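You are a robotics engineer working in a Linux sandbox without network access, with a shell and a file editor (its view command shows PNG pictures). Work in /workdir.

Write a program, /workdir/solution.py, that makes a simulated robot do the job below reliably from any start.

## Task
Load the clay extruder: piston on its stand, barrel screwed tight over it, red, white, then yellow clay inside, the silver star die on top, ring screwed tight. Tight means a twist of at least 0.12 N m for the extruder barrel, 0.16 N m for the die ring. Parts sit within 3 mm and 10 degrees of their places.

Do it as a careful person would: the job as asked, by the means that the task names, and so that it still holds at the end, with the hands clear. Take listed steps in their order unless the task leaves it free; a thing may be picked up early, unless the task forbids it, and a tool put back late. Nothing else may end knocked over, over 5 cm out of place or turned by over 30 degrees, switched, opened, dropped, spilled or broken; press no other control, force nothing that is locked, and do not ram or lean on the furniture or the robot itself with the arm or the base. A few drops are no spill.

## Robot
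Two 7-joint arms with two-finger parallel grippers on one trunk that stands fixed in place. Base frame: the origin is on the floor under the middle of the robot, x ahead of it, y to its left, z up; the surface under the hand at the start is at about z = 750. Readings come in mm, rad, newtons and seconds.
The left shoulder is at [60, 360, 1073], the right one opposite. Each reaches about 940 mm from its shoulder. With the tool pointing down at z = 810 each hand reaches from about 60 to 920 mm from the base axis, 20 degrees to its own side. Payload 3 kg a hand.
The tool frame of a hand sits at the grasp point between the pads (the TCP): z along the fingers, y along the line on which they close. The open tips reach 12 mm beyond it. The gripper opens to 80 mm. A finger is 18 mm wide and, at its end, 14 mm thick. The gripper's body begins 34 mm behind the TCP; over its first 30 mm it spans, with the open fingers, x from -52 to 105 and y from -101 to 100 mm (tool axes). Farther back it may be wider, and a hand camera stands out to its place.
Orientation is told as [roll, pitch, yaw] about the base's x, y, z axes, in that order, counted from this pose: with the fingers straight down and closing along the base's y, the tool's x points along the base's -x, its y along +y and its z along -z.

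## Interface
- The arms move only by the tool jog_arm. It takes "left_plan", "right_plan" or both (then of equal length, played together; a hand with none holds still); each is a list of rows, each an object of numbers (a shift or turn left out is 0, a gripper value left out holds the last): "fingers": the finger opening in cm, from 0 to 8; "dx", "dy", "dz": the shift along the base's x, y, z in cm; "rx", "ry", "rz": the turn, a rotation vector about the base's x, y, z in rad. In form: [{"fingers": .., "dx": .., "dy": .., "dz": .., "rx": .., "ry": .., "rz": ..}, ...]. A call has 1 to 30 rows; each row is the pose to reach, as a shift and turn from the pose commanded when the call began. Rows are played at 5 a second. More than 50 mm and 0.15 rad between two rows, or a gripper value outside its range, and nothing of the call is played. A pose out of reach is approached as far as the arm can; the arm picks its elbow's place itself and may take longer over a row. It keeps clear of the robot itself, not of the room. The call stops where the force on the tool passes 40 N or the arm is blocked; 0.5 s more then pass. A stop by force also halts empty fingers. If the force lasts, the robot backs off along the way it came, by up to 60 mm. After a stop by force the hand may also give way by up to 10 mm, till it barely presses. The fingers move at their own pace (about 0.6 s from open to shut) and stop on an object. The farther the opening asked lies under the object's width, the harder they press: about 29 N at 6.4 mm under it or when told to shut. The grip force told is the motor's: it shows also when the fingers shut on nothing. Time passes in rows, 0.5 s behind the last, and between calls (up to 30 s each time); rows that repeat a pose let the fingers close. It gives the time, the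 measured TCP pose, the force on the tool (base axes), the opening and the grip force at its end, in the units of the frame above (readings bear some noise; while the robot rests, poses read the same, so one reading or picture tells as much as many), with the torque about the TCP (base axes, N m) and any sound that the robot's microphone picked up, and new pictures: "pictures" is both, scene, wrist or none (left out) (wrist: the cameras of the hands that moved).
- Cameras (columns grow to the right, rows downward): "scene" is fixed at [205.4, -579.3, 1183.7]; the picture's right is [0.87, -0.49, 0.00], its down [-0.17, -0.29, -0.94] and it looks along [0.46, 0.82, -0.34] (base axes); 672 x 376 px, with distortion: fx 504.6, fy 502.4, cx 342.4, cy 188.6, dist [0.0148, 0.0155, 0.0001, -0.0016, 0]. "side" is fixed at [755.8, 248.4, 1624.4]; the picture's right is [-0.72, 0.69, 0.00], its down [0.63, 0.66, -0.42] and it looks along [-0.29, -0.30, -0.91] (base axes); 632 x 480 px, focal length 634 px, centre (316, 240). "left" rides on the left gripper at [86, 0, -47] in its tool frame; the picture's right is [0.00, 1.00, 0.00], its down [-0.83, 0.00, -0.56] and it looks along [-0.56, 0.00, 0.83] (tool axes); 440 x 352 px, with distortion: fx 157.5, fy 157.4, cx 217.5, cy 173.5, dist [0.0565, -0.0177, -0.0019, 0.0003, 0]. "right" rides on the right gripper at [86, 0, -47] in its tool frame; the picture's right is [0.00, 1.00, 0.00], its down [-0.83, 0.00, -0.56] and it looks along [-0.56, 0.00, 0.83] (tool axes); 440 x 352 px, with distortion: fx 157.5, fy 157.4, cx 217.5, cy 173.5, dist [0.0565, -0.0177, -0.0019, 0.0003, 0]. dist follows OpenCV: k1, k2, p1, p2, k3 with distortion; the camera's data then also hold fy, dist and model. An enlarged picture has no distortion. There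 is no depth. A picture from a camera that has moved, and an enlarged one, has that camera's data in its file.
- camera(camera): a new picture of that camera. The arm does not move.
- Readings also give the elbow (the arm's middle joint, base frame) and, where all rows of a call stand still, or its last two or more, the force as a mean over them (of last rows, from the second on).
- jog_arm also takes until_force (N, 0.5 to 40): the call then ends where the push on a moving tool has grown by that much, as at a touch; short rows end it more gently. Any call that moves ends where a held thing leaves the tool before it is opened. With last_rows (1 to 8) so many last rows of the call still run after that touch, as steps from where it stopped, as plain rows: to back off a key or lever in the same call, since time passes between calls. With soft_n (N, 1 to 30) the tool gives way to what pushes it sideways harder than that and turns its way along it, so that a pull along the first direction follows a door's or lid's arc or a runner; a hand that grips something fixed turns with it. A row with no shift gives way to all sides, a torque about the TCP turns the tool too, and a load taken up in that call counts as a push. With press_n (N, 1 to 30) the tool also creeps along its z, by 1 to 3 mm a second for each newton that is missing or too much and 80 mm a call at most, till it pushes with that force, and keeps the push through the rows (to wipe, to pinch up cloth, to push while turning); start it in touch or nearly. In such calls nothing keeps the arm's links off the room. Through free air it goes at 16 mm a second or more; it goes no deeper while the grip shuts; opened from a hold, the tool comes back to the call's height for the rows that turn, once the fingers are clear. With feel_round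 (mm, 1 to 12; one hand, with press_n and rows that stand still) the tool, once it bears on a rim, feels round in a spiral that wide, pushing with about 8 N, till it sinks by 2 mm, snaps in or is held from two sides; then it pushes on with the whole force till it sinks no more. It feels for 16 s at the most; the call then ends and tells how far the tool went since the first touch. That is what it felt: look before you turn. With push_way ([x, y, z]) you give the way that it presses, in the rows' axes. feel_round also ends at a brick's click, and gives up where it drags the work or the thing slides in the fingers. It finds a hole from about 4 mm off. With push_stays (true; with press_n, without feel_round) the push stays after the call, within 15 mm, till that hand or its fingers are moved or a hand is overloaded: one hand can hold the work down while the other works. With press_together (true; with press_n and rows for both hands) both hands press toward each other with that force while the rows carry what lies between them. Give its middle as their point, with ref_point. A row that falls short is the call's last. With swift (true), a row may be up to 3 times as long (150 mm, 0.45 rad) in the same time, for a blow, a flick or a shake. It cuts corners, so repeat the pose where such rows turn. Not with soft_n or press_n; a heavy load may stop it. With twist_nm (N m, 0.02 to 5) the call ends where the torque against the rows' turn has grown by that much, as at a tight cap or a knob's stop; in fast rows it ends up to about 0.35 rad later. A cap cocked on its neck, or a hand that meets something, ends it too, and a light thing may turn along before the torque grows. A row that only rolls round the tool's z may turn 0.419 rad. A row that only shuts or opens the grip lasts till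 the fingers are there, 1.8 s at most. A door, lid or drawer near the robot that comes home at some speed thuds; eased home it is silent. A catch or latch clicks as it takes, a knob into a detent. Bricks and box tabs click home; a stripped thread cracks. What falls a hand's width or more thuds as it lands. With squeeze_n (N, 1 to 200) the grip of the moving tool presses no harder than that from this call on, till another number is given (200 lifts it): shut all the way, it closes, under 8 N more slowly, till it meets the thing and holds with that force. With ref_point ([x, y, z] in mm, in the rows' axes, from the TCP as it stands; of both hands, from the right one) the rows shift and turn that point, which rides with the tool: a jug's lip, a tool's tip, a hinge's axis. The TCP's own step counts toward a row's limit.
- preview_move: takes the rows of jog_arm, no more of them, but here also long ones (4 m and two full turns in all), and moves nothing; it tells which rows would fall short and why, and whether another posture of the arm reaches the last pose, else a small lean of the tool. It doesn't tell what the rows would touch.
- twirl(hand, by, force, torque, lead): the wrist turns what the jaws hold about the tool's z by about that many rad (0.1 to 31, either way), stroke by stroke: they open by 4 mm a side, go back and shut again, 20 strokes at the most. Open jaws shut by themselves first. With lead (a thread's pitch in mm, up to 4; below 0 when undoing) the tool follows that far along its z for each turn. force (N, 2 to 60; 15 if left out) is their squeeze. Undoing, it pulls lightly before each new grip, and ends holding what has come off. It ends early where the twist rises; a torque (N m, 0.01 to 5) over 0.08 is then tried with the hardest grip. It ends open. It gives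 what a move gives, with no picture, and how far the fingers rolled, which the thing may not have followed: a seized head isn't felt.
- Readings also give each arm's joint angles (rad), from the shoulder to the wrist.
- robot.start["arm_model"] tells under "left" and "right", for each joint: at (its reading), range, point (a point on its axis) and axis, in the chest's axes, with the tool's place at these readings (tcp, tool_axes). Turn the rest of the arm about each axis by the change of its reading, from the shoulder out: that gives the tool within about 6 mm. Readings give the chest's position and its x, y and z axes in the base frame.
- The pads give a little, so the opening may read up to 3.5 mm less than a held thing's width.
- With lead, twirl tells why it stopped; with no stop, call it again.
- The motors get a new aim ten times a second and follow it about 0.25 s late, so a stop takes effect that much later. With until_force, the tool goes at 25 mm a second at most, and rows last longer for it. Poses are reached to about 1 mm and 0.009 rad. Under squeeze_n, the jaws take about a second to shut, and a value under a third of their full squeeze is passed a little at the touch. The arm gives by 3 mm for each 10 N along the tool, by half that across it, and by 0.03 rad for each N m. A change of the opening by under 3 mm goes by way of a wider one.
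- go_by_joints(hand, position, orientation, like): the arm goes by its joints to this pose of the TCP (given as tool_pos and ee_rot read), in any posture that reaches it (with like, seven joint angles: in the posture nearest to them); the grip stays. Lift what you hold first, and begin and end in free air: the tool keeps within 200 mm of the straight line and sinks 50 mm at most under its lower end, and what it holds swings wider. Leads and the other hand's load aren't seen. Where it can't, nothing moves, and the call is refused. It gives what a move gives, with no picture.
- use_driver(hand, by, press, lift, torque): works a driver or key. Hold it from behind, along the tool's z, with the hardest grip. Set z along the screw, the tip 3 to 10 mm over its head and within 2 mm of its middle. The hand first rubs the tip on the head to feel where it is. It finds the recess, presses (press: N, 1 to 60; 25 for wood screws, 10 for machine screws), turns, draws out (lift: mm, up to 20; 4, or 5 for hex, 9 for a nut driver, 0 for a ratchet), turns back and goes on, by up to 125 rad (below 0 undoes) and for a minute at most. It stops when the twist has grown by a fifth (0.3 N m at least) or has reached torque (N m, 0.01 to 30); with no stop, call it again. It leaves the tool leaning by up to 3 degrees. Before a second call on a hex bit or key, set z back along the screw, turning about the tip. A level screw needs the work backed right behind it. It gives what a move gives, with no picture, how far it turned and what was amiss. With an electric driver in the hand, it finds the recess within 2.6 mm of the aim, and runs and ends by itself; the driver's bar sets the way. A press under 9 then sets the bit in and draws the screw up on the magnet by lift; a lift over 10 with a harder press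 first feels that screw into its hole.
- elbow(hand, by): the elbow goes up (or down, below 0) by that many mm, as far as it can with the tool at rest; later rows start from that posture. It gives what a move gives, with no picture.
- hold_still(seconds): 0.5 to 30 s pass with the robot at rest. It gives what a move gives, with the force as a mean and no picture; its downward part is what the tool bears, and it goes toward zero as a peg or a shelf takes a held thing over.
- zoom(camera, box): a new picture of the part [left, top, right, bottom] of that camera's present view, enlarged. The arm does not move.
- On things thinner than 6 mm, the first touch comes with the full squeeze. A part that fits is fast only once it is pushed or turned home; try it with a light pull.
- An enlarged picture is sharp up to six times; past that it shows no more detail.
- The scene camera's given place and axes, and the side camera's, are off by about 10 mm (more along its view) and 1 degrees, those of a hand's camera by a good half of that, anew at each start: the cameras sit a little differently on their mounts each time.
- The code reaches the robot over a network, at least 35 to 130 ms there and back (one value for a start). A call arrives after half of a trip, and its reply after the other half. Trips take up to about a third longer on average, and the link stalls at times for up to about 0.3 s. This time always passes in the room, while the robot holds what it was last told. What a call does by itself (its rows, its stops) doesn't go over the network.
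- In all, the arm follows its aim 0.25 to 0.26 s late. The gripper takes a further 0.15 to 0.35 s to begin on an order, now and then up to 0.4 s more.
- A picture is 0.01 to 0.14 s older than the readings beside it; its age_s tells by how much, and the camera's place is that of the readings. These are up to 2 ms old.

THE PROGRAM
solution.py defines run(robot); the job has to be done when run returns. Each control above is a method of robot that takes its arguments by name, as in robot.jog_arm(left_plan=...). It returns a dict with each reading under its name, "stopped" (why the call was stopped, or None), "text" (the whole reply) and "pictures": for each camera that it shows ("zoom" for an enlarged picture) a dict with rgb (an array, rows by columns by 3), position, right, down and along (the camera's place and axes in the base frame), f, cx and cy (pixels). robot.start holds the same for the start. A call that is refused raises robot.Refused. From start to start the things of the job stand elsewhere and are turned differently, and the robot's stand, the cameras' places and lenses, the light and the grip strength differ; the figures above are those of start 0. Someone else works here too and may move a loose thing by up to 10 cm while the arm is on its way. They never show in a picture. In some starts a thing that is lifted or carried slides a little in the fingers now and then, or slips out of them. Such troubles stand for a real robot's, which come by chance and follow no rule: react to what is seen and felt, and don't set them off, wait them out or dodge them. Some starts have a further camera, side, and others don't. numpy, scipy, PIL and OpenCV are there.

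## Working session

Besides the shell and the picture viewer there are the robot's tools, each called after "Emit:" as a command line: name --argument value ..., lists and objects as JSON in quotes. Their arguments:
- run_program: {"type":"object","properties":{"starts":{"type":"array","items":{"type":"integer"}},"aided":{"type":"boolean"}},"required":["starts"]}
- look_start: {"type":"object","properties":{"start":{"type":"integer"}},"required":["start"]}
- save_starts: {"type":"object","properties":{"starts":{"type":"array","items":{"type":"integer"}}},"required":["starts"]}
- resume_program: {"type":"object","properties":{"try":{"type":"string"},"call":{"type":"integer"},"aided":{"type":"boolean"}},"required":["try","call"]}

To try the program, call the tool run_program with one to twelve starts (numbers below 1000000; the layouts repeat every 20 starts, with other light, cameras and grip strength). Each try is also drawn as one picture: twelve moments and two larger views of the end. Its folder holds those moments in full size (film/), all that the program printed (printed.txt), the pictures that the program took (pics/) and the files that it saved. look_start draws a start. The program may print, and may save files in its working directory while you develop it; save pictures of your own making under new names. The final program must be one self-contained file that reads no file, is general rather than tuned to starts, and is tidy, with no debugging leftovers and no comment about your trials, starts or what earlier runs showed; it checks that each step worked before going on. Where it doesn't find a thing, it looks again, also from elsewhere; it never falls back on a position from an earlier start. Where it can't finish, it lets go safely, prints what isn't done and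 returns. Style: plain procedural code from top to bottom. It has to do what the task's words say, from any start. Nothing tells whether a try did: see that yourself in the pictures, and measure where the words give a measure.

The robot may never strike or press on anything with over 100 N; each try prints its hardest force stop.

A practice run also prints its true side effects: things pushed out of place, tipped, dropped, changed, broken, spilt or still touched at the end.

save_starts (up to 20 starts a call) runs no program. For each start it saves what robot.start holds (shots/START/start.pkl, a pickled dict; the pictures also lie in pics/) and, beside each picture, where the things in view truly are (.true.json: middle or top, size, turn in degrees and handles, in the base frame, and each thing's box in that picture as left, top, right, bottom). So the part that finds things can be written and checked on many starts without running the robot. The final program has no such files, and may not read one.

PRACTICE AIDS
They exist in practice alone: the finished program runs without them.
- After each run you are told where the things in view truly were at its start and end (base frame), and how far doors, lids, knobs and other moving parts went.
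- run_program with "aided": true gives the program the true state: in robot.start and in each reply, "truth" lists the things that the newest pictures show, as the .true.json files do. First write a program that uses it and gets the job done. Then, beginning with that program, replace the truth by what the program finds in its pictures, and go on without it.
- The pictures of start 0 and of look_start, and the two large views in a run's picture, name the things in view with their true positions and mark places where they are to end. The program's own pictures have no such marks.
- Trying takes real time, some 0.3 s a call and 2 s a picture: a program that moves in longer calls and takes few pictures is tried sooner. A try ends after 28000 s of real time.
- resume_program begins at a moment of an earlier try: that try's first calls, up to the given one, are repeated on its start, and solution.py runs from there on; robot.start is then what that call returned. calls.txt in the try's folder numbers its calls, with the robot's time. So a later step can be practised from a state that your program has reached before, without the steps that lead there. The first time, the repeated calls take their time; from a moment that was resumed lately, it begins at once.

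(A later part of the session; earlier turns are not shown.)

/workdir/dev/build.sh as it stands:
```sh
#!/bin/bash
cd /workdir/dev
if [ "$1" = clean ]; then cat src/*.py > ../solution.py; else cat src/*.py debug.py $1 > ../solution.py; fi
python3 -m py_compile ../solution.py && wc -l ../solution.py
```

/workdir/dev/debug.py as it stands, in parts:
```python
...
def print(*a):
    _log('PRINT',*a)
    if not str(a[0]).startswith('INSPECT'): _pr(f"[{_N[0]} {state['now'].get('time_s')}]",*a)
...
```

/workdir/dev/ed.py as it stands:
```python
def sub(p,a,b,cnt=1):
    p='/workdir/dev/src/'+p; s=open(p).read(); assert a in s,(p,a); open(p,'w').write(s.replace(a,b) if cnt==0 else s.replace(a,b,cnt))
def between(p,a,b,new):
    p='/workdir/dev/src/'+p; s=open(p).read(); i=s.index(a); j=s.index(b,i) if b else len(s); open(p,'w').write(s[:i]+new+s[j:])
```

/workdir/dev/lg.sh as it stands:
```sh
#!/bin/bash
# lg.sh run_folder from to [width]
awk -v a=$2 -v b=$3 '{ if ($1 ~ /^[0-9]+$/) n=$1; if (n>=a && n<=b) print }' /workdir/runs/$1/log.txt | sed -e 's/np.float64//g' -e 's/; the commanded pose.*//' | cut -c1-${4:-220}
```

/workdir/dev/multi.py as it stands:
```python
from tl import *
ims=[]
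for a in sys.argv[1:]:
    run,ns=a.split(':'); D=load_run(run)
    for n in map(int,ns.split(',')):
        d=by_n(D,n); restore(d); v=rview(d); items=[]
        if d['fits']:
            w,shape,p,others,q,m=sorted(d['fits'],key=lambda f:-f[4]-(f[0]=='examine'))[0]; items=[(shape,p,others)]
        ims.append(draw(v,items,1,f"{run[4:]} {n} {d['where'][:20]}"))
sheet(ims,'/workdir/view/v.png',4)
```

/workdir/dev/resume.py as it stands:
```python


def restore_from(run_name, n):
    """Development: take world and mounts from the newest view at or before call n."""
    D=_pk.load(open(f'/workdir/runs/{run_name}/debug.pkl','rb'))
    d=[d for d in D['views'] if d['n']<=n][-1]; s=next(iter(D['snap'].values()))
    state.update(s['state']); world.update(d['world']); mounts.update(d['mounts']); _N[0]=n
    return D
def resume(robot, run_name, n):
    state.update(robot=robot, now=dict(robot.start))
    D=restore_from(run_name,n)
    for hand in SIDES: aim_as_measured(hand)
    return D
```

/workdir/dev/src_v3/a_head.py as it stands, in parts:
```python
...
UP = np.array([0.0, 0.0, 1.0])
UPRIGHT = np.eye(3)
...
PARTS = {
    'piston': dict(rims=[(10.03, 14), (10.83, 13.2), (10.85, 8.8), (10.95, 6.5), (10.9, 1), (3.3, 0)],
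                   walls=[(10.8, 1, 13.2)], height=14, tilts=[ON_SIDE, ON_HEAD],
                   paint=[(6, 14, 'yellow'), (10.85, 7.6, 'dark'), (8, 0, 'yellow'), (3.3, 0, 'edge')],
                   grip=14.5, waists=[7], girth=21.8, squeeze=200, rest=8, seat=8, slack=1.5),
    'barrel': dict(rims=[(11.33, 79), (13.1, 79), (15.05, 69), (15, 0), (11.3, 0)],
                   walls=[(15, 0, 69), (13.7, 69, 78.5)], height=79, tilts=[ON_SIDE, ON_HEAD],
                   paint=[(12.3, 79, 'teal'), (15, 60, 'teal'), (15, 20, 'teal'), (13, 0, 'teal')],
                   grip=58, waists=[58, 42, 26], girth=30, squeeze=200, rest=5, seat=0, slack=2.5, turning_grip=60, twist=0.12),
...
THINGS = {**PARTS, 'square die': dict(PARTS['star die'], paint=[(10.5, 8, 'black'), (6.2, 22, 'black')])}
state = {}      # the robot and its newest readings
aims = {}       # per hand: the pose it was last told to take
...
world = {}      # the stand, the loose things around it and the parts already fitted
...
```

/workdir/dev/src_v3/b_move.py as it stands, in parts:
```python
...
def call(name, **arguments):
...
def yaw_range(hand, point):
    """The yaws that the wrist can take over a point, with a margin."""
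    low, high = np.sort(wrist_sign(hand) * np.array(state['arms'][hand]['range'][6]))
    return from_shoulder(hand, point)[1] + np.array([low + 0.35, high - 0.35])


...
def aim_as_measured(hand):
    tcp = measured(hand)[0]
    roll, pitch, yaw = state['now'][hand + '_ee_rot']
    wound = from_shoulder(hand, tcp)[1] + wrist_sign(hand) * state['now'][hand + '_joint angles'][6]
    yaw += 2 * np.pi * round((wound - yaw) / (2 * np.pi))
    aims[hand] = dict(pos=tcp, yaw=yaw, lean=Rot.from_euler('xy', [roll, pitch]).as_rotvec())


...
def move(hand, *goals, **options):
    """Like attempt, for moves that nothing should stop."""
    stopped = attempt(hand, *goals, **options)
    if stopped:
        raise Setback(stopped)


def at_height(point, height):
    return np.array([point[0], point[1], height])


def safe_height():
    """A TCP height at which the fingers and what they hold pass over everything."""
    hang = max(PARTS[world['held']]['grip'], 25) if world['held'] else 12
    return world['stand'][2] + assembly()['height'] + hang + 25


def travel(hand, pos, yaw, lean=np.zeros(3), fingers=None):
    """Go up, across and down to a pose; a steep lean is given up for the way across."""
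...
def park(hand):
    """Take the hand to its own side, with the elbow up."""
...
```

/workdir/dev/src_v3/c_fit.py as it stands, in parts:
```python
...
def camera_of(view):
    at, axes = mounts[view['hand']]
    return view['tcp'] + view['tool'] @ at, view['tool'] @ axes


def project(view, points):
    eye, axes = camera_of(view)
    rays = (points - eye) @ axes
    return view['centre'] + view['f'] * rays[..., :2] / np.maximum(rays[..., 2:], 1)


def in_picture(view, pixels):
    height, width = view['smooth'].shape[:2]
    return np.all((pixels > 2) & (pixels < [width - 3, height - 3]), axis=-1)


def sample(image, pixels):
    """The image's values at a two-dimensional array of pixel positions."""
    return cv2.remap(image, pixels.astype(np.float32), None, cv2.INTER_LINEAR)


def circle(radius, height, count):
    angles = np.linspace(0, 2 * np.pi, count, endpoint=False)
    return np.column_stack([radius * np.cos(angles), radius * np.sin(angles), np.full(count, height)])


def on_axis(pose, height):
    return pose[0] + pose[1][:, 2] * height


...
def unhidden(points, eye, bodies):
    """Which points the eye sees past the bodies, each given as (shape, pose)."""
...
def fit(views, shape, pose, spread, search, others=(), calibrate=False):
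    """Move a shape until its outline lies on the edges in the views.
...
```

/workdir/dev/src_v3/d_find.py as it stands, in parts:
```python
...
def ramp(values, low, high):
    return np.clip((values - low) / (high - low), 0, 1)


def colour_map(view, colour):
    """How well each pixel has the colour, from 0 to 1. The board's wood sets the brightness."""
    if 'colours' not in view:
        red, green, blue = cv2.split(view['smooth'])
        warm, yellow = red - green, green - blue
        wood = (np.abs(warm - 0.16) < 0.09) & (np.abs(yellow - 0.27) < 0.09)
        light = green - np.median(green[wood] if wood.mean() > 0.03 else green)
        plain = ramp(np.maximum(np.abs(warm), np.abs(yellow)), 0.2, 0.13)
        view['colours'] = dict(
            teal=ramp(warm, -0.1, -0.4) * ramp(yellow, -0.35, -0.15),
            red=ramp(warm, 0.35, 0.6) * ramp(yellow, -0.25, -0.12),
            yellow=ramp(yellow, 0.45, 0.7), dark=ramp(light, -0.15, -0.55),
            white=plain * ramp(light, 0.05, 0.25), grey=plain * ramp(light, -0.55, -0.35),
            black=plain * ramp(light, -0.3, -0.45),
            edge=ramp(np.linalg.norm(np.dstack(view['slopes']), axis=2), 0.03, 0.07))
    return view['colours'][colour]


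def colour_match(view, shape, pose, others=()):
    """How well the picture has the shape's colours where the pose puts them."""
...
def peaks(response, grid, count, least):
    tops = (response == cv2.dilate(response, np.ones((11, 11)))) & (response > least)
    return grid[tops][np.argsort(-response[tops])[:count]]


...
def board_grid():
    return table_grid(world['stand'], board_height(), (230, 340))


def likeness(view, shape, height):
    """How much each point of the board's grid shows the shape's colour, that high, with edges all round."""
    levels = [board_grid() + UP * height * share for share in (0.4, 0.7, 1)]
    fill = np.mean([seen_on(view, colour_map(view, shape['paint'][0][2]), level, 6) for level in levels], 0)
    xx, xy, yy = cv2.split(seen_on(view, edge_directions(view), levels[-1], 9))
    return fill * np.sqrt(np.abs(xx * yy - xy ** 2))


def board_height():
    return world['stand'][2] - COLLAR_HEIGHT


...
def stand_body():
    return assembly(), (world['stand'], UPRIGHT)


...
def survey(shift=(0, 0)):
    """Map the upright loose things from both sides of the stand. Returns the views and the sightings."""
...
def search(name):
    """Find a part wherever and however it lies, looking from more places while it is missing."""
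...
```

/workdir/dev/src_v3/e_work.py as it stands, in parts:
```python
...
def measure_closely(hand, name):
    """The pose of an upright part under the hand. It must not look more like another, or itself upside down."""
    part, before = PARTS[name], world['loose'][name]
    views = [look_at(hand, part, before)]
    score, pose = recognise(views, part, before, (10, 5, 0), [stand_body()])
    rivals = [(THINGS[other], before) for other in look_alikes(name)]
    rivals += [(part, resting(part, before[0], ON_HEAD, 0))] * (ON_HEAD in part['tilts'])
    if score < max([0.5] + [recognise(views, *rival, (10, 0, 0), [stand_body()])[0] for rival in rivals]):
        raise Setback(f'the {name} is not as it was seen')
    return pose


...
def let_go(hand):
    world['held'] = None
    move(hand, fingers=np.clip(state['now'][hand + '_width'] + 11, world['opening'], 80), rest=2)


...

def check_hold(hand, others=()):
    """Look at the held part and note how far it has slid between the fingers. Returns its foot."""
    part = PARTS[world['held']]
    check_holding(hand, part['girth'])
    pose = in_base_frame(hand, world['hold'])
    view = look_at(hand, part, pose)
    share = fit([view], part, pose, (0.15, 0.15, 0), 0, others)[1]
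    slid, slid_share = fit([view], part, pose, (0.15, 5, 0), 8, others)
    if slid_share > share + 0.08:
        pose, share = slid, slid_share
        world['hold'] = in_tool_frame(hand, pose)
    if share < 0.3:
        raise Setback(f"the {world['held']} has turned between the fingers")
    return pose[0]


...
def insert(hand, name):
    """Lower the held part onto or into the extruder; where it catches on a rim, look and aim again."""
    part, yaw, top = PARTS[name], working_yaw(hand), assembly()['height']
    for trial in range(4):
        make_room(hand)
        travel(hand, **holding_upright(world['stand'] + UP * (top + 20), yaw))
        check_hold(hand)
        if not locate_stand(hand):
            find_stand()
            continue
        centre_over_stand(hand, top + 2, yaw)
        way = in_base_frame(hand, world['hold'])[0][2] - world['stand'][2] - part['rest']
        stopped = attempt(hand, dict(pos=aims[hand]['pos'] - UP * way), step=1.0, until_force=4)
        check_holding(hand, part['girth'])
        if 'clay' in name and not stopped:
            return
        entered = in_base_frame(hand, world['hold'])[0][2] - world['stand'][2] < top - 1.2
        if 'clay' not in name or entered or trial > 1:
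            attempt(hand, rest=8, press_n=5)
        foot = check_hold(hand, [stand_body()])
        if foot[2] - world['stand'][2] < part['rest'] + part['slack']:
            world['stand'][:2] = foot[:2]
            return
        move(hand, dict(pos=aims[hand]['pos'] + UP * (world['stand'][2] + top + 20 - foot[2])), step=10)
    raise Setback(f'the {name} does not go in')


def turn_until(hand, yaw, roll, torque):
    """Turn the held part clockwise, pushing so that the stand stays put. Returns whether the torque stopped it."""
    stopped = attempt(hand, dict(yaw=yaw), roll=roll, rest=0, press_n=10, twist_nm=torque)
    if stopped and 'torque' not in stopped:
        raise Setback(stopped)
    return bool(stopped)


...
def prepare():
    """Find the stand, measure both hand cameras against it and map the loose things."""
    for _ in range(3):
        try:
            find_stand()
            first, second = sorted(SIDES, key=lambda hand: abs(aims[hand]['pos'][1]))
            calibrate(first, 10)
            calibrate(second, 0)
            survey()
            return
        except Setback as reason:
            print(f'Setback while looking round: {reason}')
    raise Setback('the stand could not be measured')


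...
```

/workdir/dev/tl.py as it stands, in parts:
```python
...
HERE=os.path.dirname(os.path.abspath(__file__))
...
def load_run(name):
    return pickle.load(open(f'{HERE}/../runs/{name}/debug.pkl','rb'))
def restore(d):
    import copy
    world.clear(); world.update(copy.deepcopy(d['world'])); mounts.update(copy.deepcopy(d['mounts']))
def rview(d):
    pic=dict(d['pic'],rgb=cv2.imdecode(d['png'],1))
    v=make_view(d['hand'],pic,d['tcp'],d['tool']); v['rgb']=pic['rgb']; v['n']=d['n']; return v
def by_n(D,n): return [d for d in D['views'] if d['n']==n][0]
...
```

View /workdir/view/v.png

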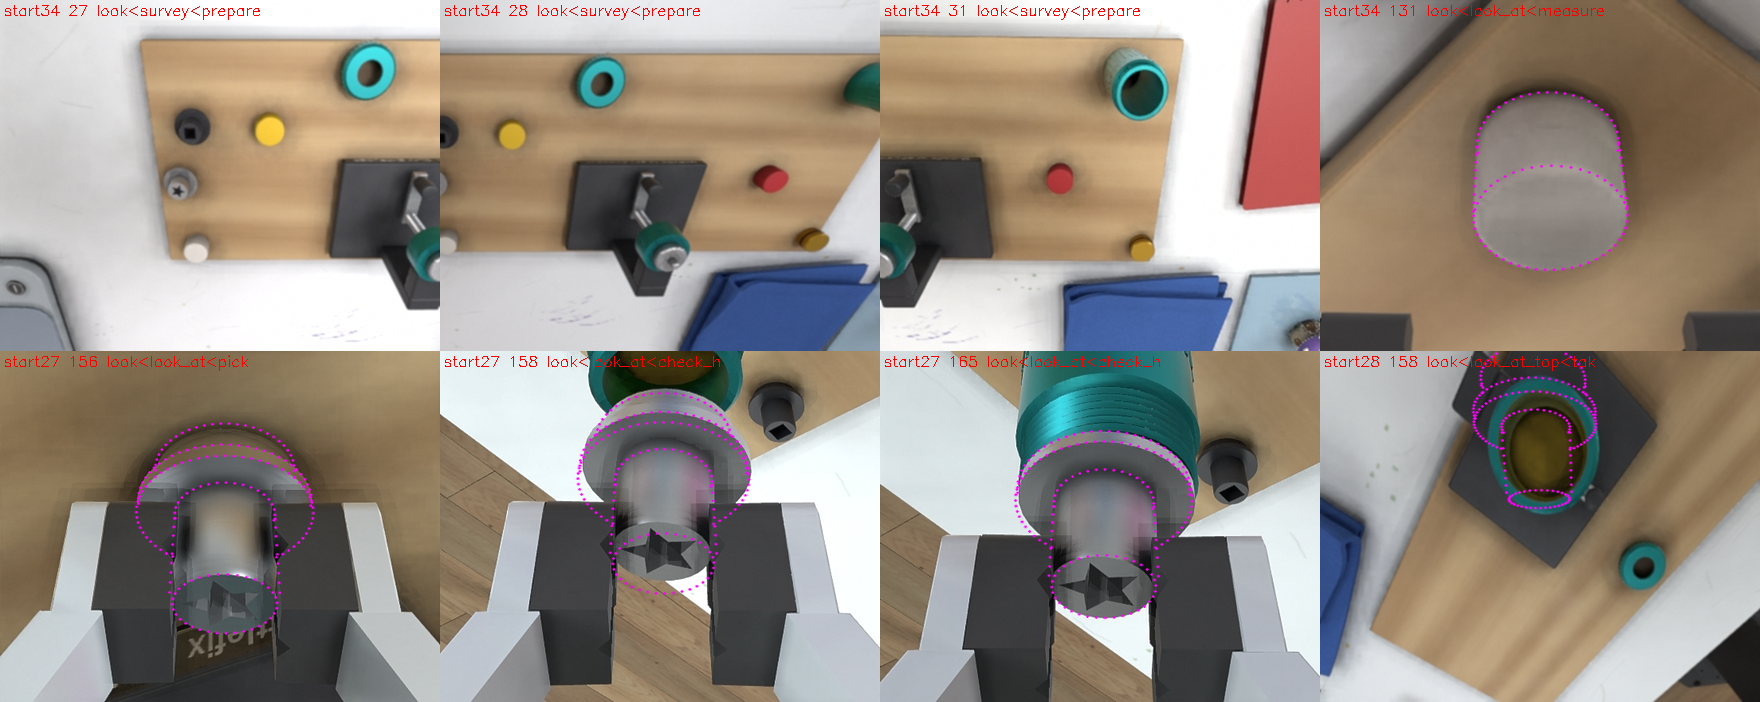

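```bash
cd /workdir/dev; cat > t19.py <<'E'
from tl import *
D=load_run('027_start34'); ds=[by_n(D,n) for n in (27,28,31,32)]; restore(ds[-1]); vs=[rview(d) for d in ds]
sh=PARTS['barrel']
for v in vs:
    for spot in peaks(likeness(v,sh,79),board_grid(),5,0.008):
        p,q=fit([v],sh,(spot,UPRIGHT),(9,0,0),9,[stand_body()])
        print(v['n'],spot.round(),p[0].round(),round(q,2),round(colour_match(v,sh,p,[stand_body()]),2))
    p,q=fit([v],sh,(np.array([600,181,760.]),UPRIGHT),(9,0,0),9,[stand_body()]); print('  true',p[0].round(),round(q,2),round(colour_match(v,sh,p,[stand_body()]),2))
# light of white clay and die tops
out={}
for run in sorted(glob.glob(HERE+'/../runs/02[127]_*')):
    D=load_run(run.split('/')[-1])
    for d in D['views']:
        if not any(k in d['where'] for k in('measure','still_as','survey')): continue
        restore(d); 
        loose=d['world']['loose'] or next((e['world']['loose'] for e in D['views'] if e['world']['loose']))
        name=[n for n in PARTS if n not in d['world']['fitted']][0]
        if 'survey' not in d['where'] and name not in('white clay','star die'): continue
        v=rview(d)
        for nm in ('white clay','star die') if 'survey' in d['where'] else (name,):
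            if nm not in loose: continue
            top=on_axis(loose[nm],THINGS[nm]['height'])
            px=project(v,top+circle(5.5,0,24))
            if not in_picture(v,px).all(): continue
            r,g,b=cv2.split(v['smooth']); wood=(np.abs(r-g-0.16)<0.09)&(np.abs(g-b-0.27)<0.09)
            light=g-np.median(g[wood] if wood.mean()>0.03 else g)
            out.setdefault((nm,'survey' in d['where']),[]).append(float(np.percentile(sample(light,px[None])[0],60)))
for k,v in out.items(): print(k,len(v),np.percentile(v,[0,5,15,50,85,95,100]))
E
python3 t19.py
```

```text
27 [588. -46. 760.] [587. -47. 760.] 0.45 0.33
27 [706.  14. 760.] [714.   7. 760.] 0.24 0.0
  true [600. 181. 760.] 0.0 0.0
28 [588. -46. 760.] [587. -47. 760.] 0.44 0.33
28 [712.  28. 760.] [709.  27. 760.] 0.22 0.0
28 [588.  98. 760.] [589. 102. 760.] 0.23 0.0
28 [726.  64. 760.] [740.  54. 760.] 0.18 0.0
  true [600. 181. 760.] 1.0 0.0
31 [596. 180. 760.] [601. 181. 760.] 0.85 0.37
31 [706.  26. 760.] [708.  16. 760.] 0.38 0.0
31 [768. 322. 760.] [774. 326. 760.] 0.23 0.07
  true [601. 181. 760.] 0.86 0.37
32 [710.  12. 760.] [706.  11. 760.] 0.33 0.0
32 [590.  10. 760.] [592.  15. 760.] 0.33 0.33
32 [600. 170. 760.] [600. 181. 760.] 0.84 0.05
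  true [600. 181. 760.] 0.84 0.05
('white clay', True) 98 [-0.01  0.28  0.33  0.4   0.45  0.46  0.49]
('star die', True) 96 [-0.16 -0.13 -0.1  -0.04  0.07  0.15  0.2 ]
('white clay', False) 28 [0.16 0.22 0.24 0.31 0.34 0.39 0.51]
('star die', False) 26 [-0.05 -0.02  0.04  0.13  0.37  0.65  0.7 ]
```

```bash
cd /workdir/dev; cat > t20.py <<'E'
from tl import *
rows=[]
for run in sorted(glob.glob(HERE+'/../runs/02[127]_*')):
    D=load_run(run.split('/')[-1])
    for d in D['views']:
        if not any(k in d['where'] for k in('measure','still_as')) or not d['fits']: continue
        restore(d); name=[n for n in PARTS if n not in d['world']['fitted']][0]
        if name!='white clay' or name not in world['loose']: continue
        v=rview(d); sh=PARTS[name]; p,q=fit([v],sh,world['loose'][name],(10,5,0),10)
        r,g,b=cv2.split(v['smooth']); wood=(np.abs(r-g-0.16)<0.09)&(np.abs(g-b-0.27)<0.09)
        light=g-np.median(g[wood] if wood.mean()>0.03 else g); o=[]
        for rad,h,c in sh['paint']:
            pts=p[0]+circle(rad,h,24); pts=pts[unhidden(pts,camera_of(v)[0],[(sh,p)])]; px=project(v,pts)
            o+=[np.median(sample(im,px[None])) for im in (r-g,g-b,light)]
        rows.append((round(q*colour_match(v,sh,p),2),run[-11:],round(q,2),np.array(o),round(wood.mean(),2)))
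for r in sorted(rows,key=lambda r:r[0])[:9]: print(*r)
variants={'now':PARTS['barrel']['paint'],'b':[(12.3,79,'teal'),(14.4,69,'teal'),(15,40,'teal'),(13,0,'teal')],'c':[(12.3,79,'teal'),(13.7,75,'teal'),(15,40,'teal'),(13,0,'teal')],'d':[(12.3,79,'teal'),(15,40,'teal'),(13,0,'teal')]}
res={k:[] for k in variants}
for run in sorted(glob.glob(HERE+'/../runs/02[1257]_*')):
    D=load_run(run.split('/')[-1]); ds=[d for d in D['views'] if 'survey' in d['where']][:4]; restore(ds[-1]); vs=[rview(d) for d in ds]
    t=[x for d in D['views'][:20] for x in d['truth'] or [] if 'barrel' in x['name']]
    if not t: continue
    foot=at_height(np.array(t[0]['centre']),board_height()); fits=[fit([v],PARTS['barrel'],(foot,UPRIGHT),(9,0,0),5,[stand_body()]) for v in vs]
    for k,paint in variants.items():
        sh=dict(PARTS['barrel'],paint=paint); res[k].append(sum((q*colour_match(v,sh,p,[stand_body()]))**4 for v,(p,q) in zip(vs,fits))**.25)
for k,v in res.items(): print(k,len(v),np.sort(v)[:8])
E
python3 t20.py
```

```text
0.06 027_start35 0.08 [-0.01 -0.    0.5  -0.01 -0.    0.5   0.15  0.24  0.1 ] 0.56
0.49 027_start34 0.78 [0.04 0.04 0.12 0.04 0.04 0.13 0.06 0.05 0.09] 0.67
0.62 /021_start2 0.77 [ 0.04  0.09  0.31  0.04  0.09  0.33  0.11  0.18 -0.03] 0.68
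0.69 021_start14 0.85 [0.05 0.09 0.17 0.05 0.09 0.18 0.07 0.11 0.11] 0.68
0.75 022_start16 0.82 [-0.    0.06  0.21 -0.    0.06  0.22  0.03  0.08  0.09] 0.75
0.76 021_start12 0.76 [0.01 0.03 0.29 0.01 0.03 0.3  0.07 0.11 0.04] 0.5
0.77 021_start10 0.83 [ 0.06  0.09  0.25  0.05  0.09  0.22  0.12  0.14 -0.07] 0.8
0.77 027_start30 0.82 [ 0.07  0.07  0.23  0.06  0.07  0.22  0.12  0.12 -0.08] 0.8
0.77 027_start34 0.78 [0.04 0.03 0.24 0.04 0.03 0.23 0.06 0.04 0.09] 0.72
now 32 [0.32 0.39 0.47 0.49 0.84 0.85 0.85 0.87]
b 32 [0.58 0.61 0.67 0.7  0.91 0.91 0.92 0.92]
c 32 [0.58 0.61 0.67 0.7  0.91 0.91 0.92 0.92]
d 32 [0.43 0.47 0.59 0.61 0.86 0.87 0.87 0.88]
```

```bash
cd /workdir/dev; python3 - <<'E'
from ed import *
sub('a_head.py',"paint=[(12.3, 79, 'teal'), (15, 60, 'teal'), (15, 20, 'teal'), (13, 0, 'teal')]","paint=[(12.3, 79, 'teal'), (14.4, 69, 'teal'), (15, 40, 'teal'), (13, 0, 'teal')]")
sub('d_find.py',"white=plain * ramp(light, 0.05, 0.25)","white=plain * ramp(light, 0, 0.2)")
sub('e_work.py',"if score < max([0.5] + [","if score < max([0.45] + [")
sub('e_work.py',"""            survey()
            return
""","""            survey()
            for name in PARTS:
                if name not in world['loose']:
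                    search(name)
            return
""")
E
cat > t21.py <<'E'
from tl import *
from multiprocessing import Pool
def one(run):
    D=load_run(run.split('/')[-1]); out=[]
    for d in D['views']:
        if 'check_hold' not in d['where'] or len(d['fits'])<2: continue
        restore(d); v=rview(d); name=world['held']; part=PARTS[name]; others=d['fits'][0][3]
        pose=(d['tcp']+d['tool']@world['hold'][0],d['tool']@world['hold'][1])
        q0,q1=d['fits'][0][4],d['fits'][1][4]; old=(d['fits'][1][2][0]-pose[0])[2] if q1>q0+0.08 else 0
        sl=[fit([view],part,(pose[0]-UP*drop,pose[1]),(0.15,2,0),0,others) for view in [v] for drop in np.arange(-6,13,1.5)]
        p,q=max(sl,key=lambda s:s[1]); new=(p[0]-pose[0])[2] if q>q0+0.08 else 0
        out.append((run[-11:],d['n'],name,round(q0,2),round(q1,2),round(float(old),1),round(q,2),round(float(new),1)))
    return out
rows=sum(Pool(4).map(one,sorted(glob.glob(HERE+'/../runs/02[127]_*'))),[])
print(len(rows))
for r in rows:
    if r[5] or r[7]: print(*r)
E
python3 t21.py
```

```text
326
021_start11 181 ring 0.2 0.8 -6.3 0.8 -6.3
021_start13 100 red clay 0.38 0.67 -1.3 0.67 -1.3
/021_start2 135 red clay 0.41 0.63 0.6 0.63 0.6
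/021_start2 154 white clay 0.28 0.42 1.7 0.54 -8.5
022_start12 103 red clay 0.33 0.59 -2.7 0.59 -2.7
022_start12 121 white clay 0.34 0.52 -4.7 0.52 -4.7
022_start15 130 white clay 0.43 0.4 0.0 0.53 -10.7
022_start16 47 piston 0.34 0.74 -1.8 0.74 -1.8
022_start16 181 star die 0.34 0.57 -1.9 0.57 -1.9
022_start20 123 red clay 0.44 0.42 0.0 0.53 0.1
022_start20 142 white clay 0.36 0.36 0.0 0.53 -9.1
027_start27 158 star die 0.16 0.32 -6.0 0.41 -7.9
027_start27 165 star die 0.36 0.56 -1.9 0.55 -1.9
```

```bash
cd /workdir/dev; python3 multi.py 021_start2:154 022_start15:130 022_start20:142,123 022_start12:121 027_start27:158; ./lg.sh 022_start15 127 133 170
```

```text
127 212.5 centre_over_stand<insert R 5   pos [699.1, 18.8, 943.5] rot [-0.002, 0.005, 2.286] F [-0.1, -0.7, 0.2] M [-0.02, 0.02, 0.01] w 20.2 12.5 j [0.6, 0.7, -0.1, 1.3,
128 213.4 centre_over_stand<insert R 2   pos [699.9, 19.7, 944.2] rot [-0.002, 0.005, 2.286] F [-0.5, -0.6, -0.8] M [0.03, 0.02, 0.01] w 20.2 12.8 j [0.6, 0.7, -0.1, 1.3,
129 216.0 insert R 10  {'until_force': 4} pos [700.6, 19.9, 936.4] rot [-0.002, 0.005, 2.286] F [1.3, 1.1, -0.4] M [0.02, 0.0, -0.01] w 20.2 12.4 j [0.6, 0.8, -0.1, 1.3, 
     fit [130] check_hold<insert at [700.67  20.04 916.93] d [-0.02  0.06  0.08] tilt [-0.08  0.09] q 0.43
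     fit [130] check_hold<insert at [700.66  19.96 917.  ] d [-0.03 -0.02  0.15] tilt [-0.08  0.09] q 0.4
131 217.4 let_go R 2 3.12  pos [700.6, 19.8, 936.5] rot [-0.002, 0.005, 2.286] F [-0.13, 0.07, 0.33] M [-0.01, 0.03, 0.0] w 31.1 0.0 j [0.6, 0.8, -0.1, 1.3, 0.1, 1.1, -1.
132 218.8 travel<look_at_top<confirm_seated R 4 6.0  pos [701.6, 19.1, 962.7] rot [-0.002, 0.005, 2.286] F [0.09, 0.04, 0.11] M [0.0, -0.01, 0.0] w 59.9 0.1 j [0.6, 0.7, 
```

View /workdir/view/v.png

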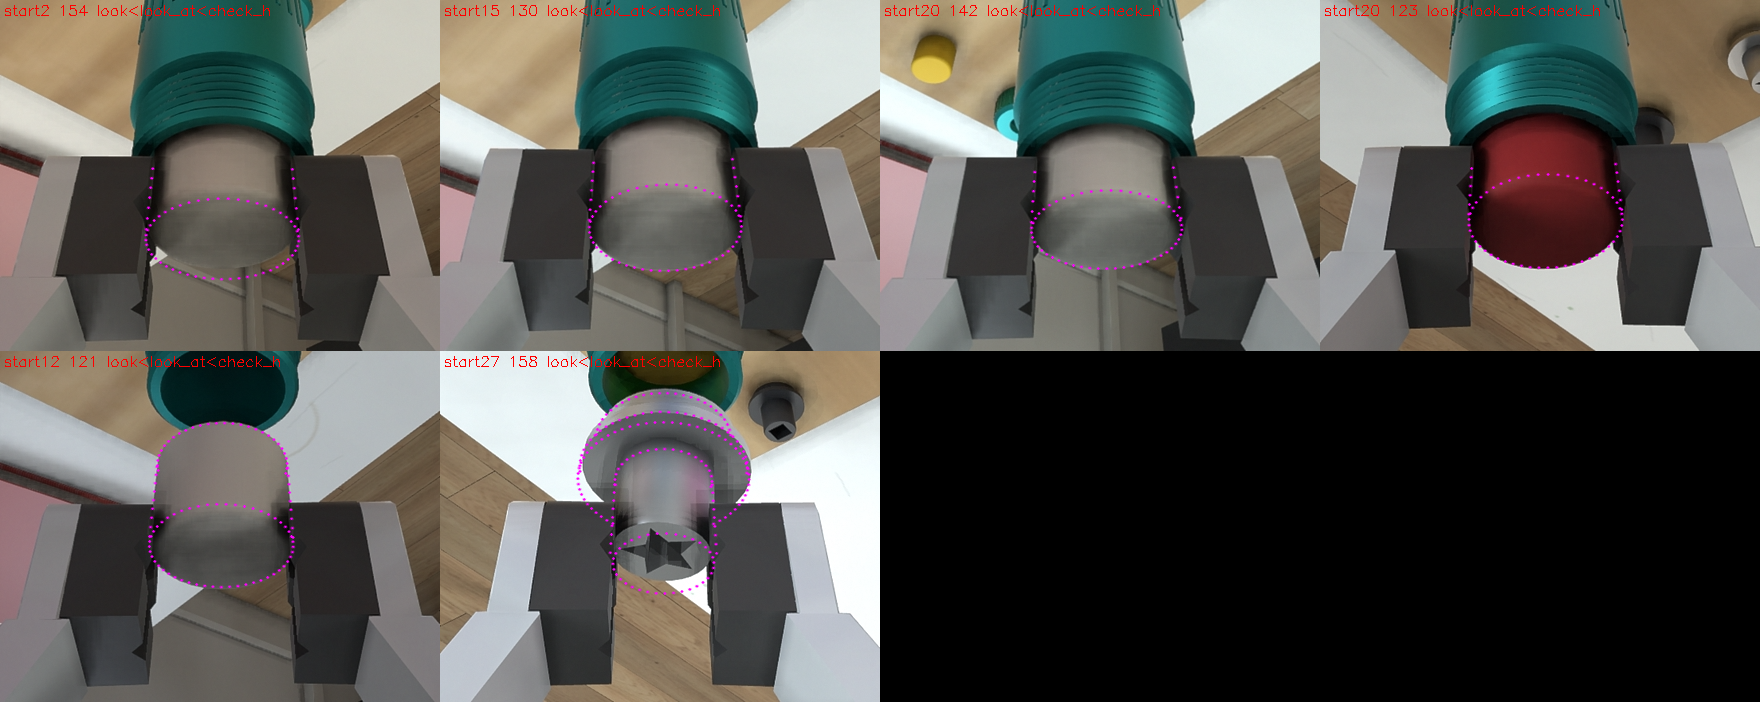

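```bash
cd /workdir/dev; python3 - <<'E'
from ed import *
sub('e_work.py','''def check_hold(hand, others=()):
    """Look at the held part and note how far it has slid between the fingers. Returns its foot."""''','''def check_hold(hand, most, others=()):
    """Look at the held part and note how far, at most, it has slid between the fingers. Returns its foot."""''')
sub('e_work.py','''    slid, slid_share = fit([view], part, pose, (0.15, 5, 0), 8, others)
''','''    slides = [fit([view], part, (pose[0] - UP * drop, pose[1]), (0.15, 2, 0), 0, others)
              for drop in np.arange(-6, most, 1.5)]
    slid, slid_share = max(slides, key=lambda slide: slide[1])
''')
sub('e_work.py',"        check_hold(hand)\n","        check_hold(hand, 13)\n")
sub('e_work.py',"check_hold(hand, [stand_body()])","check_hold(hand, 5, [stand_body()])")
E
cat > y.py <<'E'

def _run0(robot):
    n=len(open('/workdir/runs/027_start31/calls.txt').read().strip().split('\n'))
    resume(robot,'027_start31',205); world['opening']=0
    hand='left'; part=PARTS['ring']
    for name,grip in (('ring',11),):
        part=PARTS[name]; low,high=yaw_range(hand,world['stand']); centre=world['stand']+UP*(part['seat']+grip)
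        y0=(low+high)/2
        for way in (-1,1):
            travel(hand,centre+40*UP,y0,fingers=part['girth']+10); move(hand,dict(pos=centre),step=10); move(hand,fingers=0,squeeze_n=200)
            out=[]
            for k in range(14):
                y=y0+way*0.012*(k+1)
                r=call('jog_arm',left_plan=[dict(rz=way*0.012)]*4)
                out.append((round(r['left_ee_rot'][2]-y0,3),r['left_moment'][2]))
                if abs(r['left_moment'][2])>0.33: break
            print(name,'tighten' if way<0 else 'undo',out); aim_as_measured(hand); let_go(hand)
E
./build.sh "resume.py y.py"; tail -3 ../runs/027_start31/calls.txt
```

```text
1310 ../solution.py
204 349.1 s jog_arm
205 349.2 s zoom
206 353.8 s jog_arm
```

Emit:
resume_program --try "027_start31" --call 205 --aided true

```text
start 31: the program ran to its end; ended at 402 s after 36 calls; force stops 0; side effects: none; picture: runs/028_start31/film.png
truly, at the start (base frame, mm): piston middle [620.0, 75.0, 766.0], turned -90.0 degrees; clay slug middle [598.0, -119.0, 767.0], turned -127.0 degrees; clay slug middle [610.0, -67.0, 767.0], turned -132.0 degrees; clay slug middle [709.0, -211.0, 767.0], turned -45.0 degrees; star die middle [618.0, 6.0, 770.0], turned -166.0 degrees; extruder barrel middle [733.0, 76.0, 798.0], turned 45.0 degrees; die ring middle [625.0, 119.0, 766.0], turned -2.0 degrees; square die middle [635.0, -198.0, 770.0], turned -90.0 degrees; notebook middle [615.0, 335.0, 756.0], turned 7.0 degrees; scale power key middle [781.0, -374.0, 772.0], slid to -0.0 (shut 0.0, open 2.0); extruder stand middle [705.0, -30.0, 809.0], turned -90.0 degrees; clay work board middle [670.0, -30.0, 754.0], turned -90.0 degrees; scale tare key middle [778.0, -468.0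, 772.0], slid to -0.0 (shut 0.0, open 2.0); unbaked clay toadstool middle [850.0, 350.0, 782.0], turned -70.0 degrees; digital scale middle [848.0, -423.0, 762.0], turned -92.0 degrees; baking tile middle [850.0, 350.0, 753.0], turned -87.0 degrees
truly, at the end (base frame, mm): piston middle [701.0, -31.0, 859.0], turned -104.0 degrees; clay slug middle [701.0, -31.0, 874.0], turned -109.0 degrees; clay slug middle [700.0, -30.0, 890.0], turned -162.0 degrees; clay slug middle [700.0, -30.0, 906.0], turned -45.0 degrees; star die middle [701.0, -30.0, 928.0], turned -152.0 degrees; extruder barrel middle [701.0, -30.0, 884.0], turned 51.0 degrees; die ring middle [701.0, -30.0, 922.0], turned -10.0 degrees; extruder stand middle [706.0, -30.0, 809.0], turned -91.0 degrees; clay work board middle [671.0, -30.0, 754.0], turned -90.0 degrees; square die middle [635.0, -198.0, 770.0], turned -90.0 degrees; microfibre cloth middle [865.0, 168.0, 761.0], its own corners [[789.0, 251.0, 753.0], [785.0, 241.0, 759.0], [773.0, 236.0, 762.0], [795.0, 252.0, 770.0]], 27% lying open; scale power key middle [781.0, -374.0, 772.0], slid to -0.0 (shut 0.0, open 2.0); notebook middle [615.0, 335.0, 756.0], turned 7.0 degrees; digital scale middle [848.0, -423.0, 762.0], turned -92.0 degrees; unbaked clay toadstool middle [850.0, 350.0, 782.0], turned -70.0 degrees; baking tile middle [850.0, 350.0, 753.0], turned -87.0 degrees
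truly, parts that move: scale power key slides from 0 (shut) to 2 (open) mm: -0 at the start, -0 to -0 on the way, -0 at the end; scale tare key slides from 0 (shut) to 2 (open) mm: -0 at the start, -0 to -0 on the way, -0 at the end; top pedestal drawer slides from 0 (shut) to 455 (open) mm: 0 at the start, 0 to 0 on the way, 0 at the end
[222 374.8] ring tighten [(np.float64(-0.003), 0.13), (np.float64(-0.015), 0.22), (np.float64(-0.028), 0.16), (np.float64(-0.038), 0.22), (np.float64(-0.05), 0.2), (np.float64(-0.063), 0.19), (np.float64(-0.073), 0.2), (np.float64(-0.085), 0.2), (np.float64(-0.098), 0.18), (np.float64(-0.11), 0.18), (np.float64(-0.122), 0.2), (np.float64(-0.136), 0.19), (np.float64(-0.146), 0.17), (np.float64(-0.161), 0.14)]
[240 401.1] ring undo [(np.float64(0.002), -0.09), (np.float64(0.009), -0.16), (np.float64(0.025), -0.15), (np.float64(0.04), -0.17), (np.float64(0.049), -0.18), (np.float64(0.063), -0.12), (np.float64(0.07), -0.17), (np.float64(0.084), -0.14), (np.float64(0.098), -0.17), (np.float64(0.112), -0.17), (np.float64(0.117), -0.11), (np.float64(0.131), -0.11), (np.float64(0.145), -0.14), (np.float64(0.159), -0.11)]
```

```bash
cd /workdir/dev; cat > y.py <<'E'

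def _angles():
    t=call('camera',camera='side' if 'side' in state['lenses'] else 'scene').get('truth') or []
    return {x['name'].split()[-1]:[v for k,v in x.items() if 'turn' in k or 'yaw' in k] for x in t if any(k in x['name'] for k in('barrel','ring','stand'))}
def _run0(robot):
    resume(robot,'027_start31',205); world['opening']=0
    hand='left'; part=PARTS['ring']
    low,high=yaw_range(hand,world['stand']); centre=world['stand']+UP*(part['seat']+11); y0=(low+high)/2
    park(hand); print('before',_angles())
    for torque in (0.16,0.22):
        travel(hand,centre+40*UP,y0,fingers=part['girth']+10); move(hand,dict(pos=centre),step=10); move(hand,fingers=0,squeeze_n=200)
        stopped=turn_until(hand,y0-0.3,0.008,torque)
        print(torque,'stopped',stopped,'hand turned',round(state['now']['left_ee_rot'][2]-y0,3),'M',state['now']['left_moment'])
        let_go(hand); park(hand); print('after',_angles())
E
./build.sh "resume.py y.py"
```

```text
1307 ../solution.py
```

Emit:
resume_program --try "027_start31" --call 205 --aided true

```text
start 31: the program ran to its end; ended at 380 s after 16 calls; force stops 0; side effects: none; picture: runs/029_start31/film.png
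truly, at the start (base frame, mm): piston middle [620.0, 75.0, 766.0], turned -90.0 degrees; clay slug middle [598.0, -119.0, 767.0], turned -127.0 degrees; clay slug middle [610.0, -67.0, 767.0], turned -132.0 degrees; clay slug middle [709.0, -211.0, 767.0], turned -45.0 degrees; star die middle [618.0, 6.0, 770.0], turned -166.0 degrees; extruder barrel middle [733.0, 76.0, 798.0], turned 45.0 degrees; die ring middle [625.0, 119.0, 766.0], turned -2.0 degrees; square die middle [635.0, -198.0, 770.0], turned -90.0 degrees; notebook middle [615.0, 335.0, 756.0], turned 7.0 degrees; scale power key middle [781.0, -374.0, 772.0], slid to -0.0 (shut 0.0, open 2.0); extruder stand middle [705.0, -30.0, 809.0], turned -90.0 degrees; clay work board middle [670.0, -30.0, 754.0], turned -90.0 degrees; scale tare key middle [778.0, -468.0, 772.0], slid to -0.0 (shut 0.0, open 2.0); unbaked clay toadstool middle [850.0, 350.0, 782.0], turned -70.0 degrees; digital scale middle [848.0, -423.0, 762.0], turned -92.0 degrees; baking tile middle [850.0, 350.0, 753.0], turned -87.0 degrees
truly, at the end (base frame, mm): clay slug middle [701.0, -29.0, 906.0], turned -45.0 degrees; star die middle [701.0, -30.0, 928.0], turned -158.0 degrees; extruder barrel middle [701.0, -31.0, 884.0], turned 45.0 degrees; die ring middle [701.0, -31.0, 922.0], turned -14.0 degrees; notebook middle [615.0, 335.0, 756.0], turned 7.0 degrees; square die middle [636.0, -198.0, 770.0], turned -90.0 degrees; scale power key middle [781.0, -374.0, 772.0], slid to -0.0 (shut 0.0, open 2.0); scale tare key middle [778.0, -468.0, 772.0], slid to -0.0 (shut 0.0, open 2.0); unbaked clay toadstool middle [850.0, 350.0, 782.0], turned -70.0 degrees; digital scale middle [848.0, -423.0, 762.0], turned -92.0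 degrees; baking tile middle [850.0, 350.0, 753.0], turned -87.0 degrees
truly, parts that move: scale power key slides from 0 (shut) to 2 (open) mm: -0 at the start, -0 to -0 on the way, -0 at the end; scale tare key slides from 0 (shut) to 2 (open) mm: -0 at the start, -0 to -0 on the way, -0 at the end
[207 353.6] before {'barrel': [45.0], 'ring': [-15.0]}
[211 362.0] 0.16 stopped True hand turned -0.001 M [-0.03, -0.03, -0.08]
[214 366.8] after {'barrel': [45.0], 'ring': [-15.0]}
[218 375.1] 0.22 stopped True hand turned 0.002 M [0.0, -0.03, -0.13]
[221 380.2] after {'barrel': [45.0], 'ring': [-14.0]}
```

```bash
cd /workdir/dev; cat > z.py <<'E'

_insert0=insert; _DROPPED=set(); _RNG=[None]
def insert(hand,name):
    if _RNG[0] is None: _RNG[0]=np.random.default_rng(int(abs(state['robot'].start['left_tool_pos'][0])*10))
    rng=_RNG[0]
    if name not in _DROPPED:
        _DROPPED.add(name)
        if rng.random()<0.45:
            here=aims[hand]['pos']; f=rng.choice([0,0,rng.uniform(0,0.7)])
            h=here[2]+(safe_height()-here[2])*(1 if f else rng.uniform(0.2,1))
            move(hand,dict(pos=at_height(here,h)),dict(pos=at_height(here+(world['stand']-here)*f,h)))
            move(hand,fingers=PARTS[name]['girth']+6,rest=2); move(hand,fingers=0,rest=2)
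            print('DROP',name,'from',round(h-here[2]),'f',round(float(f),1))
    return _insert0(hand,name)
E
./build.sh z.py
```

```text
1294 ../solution.py
```

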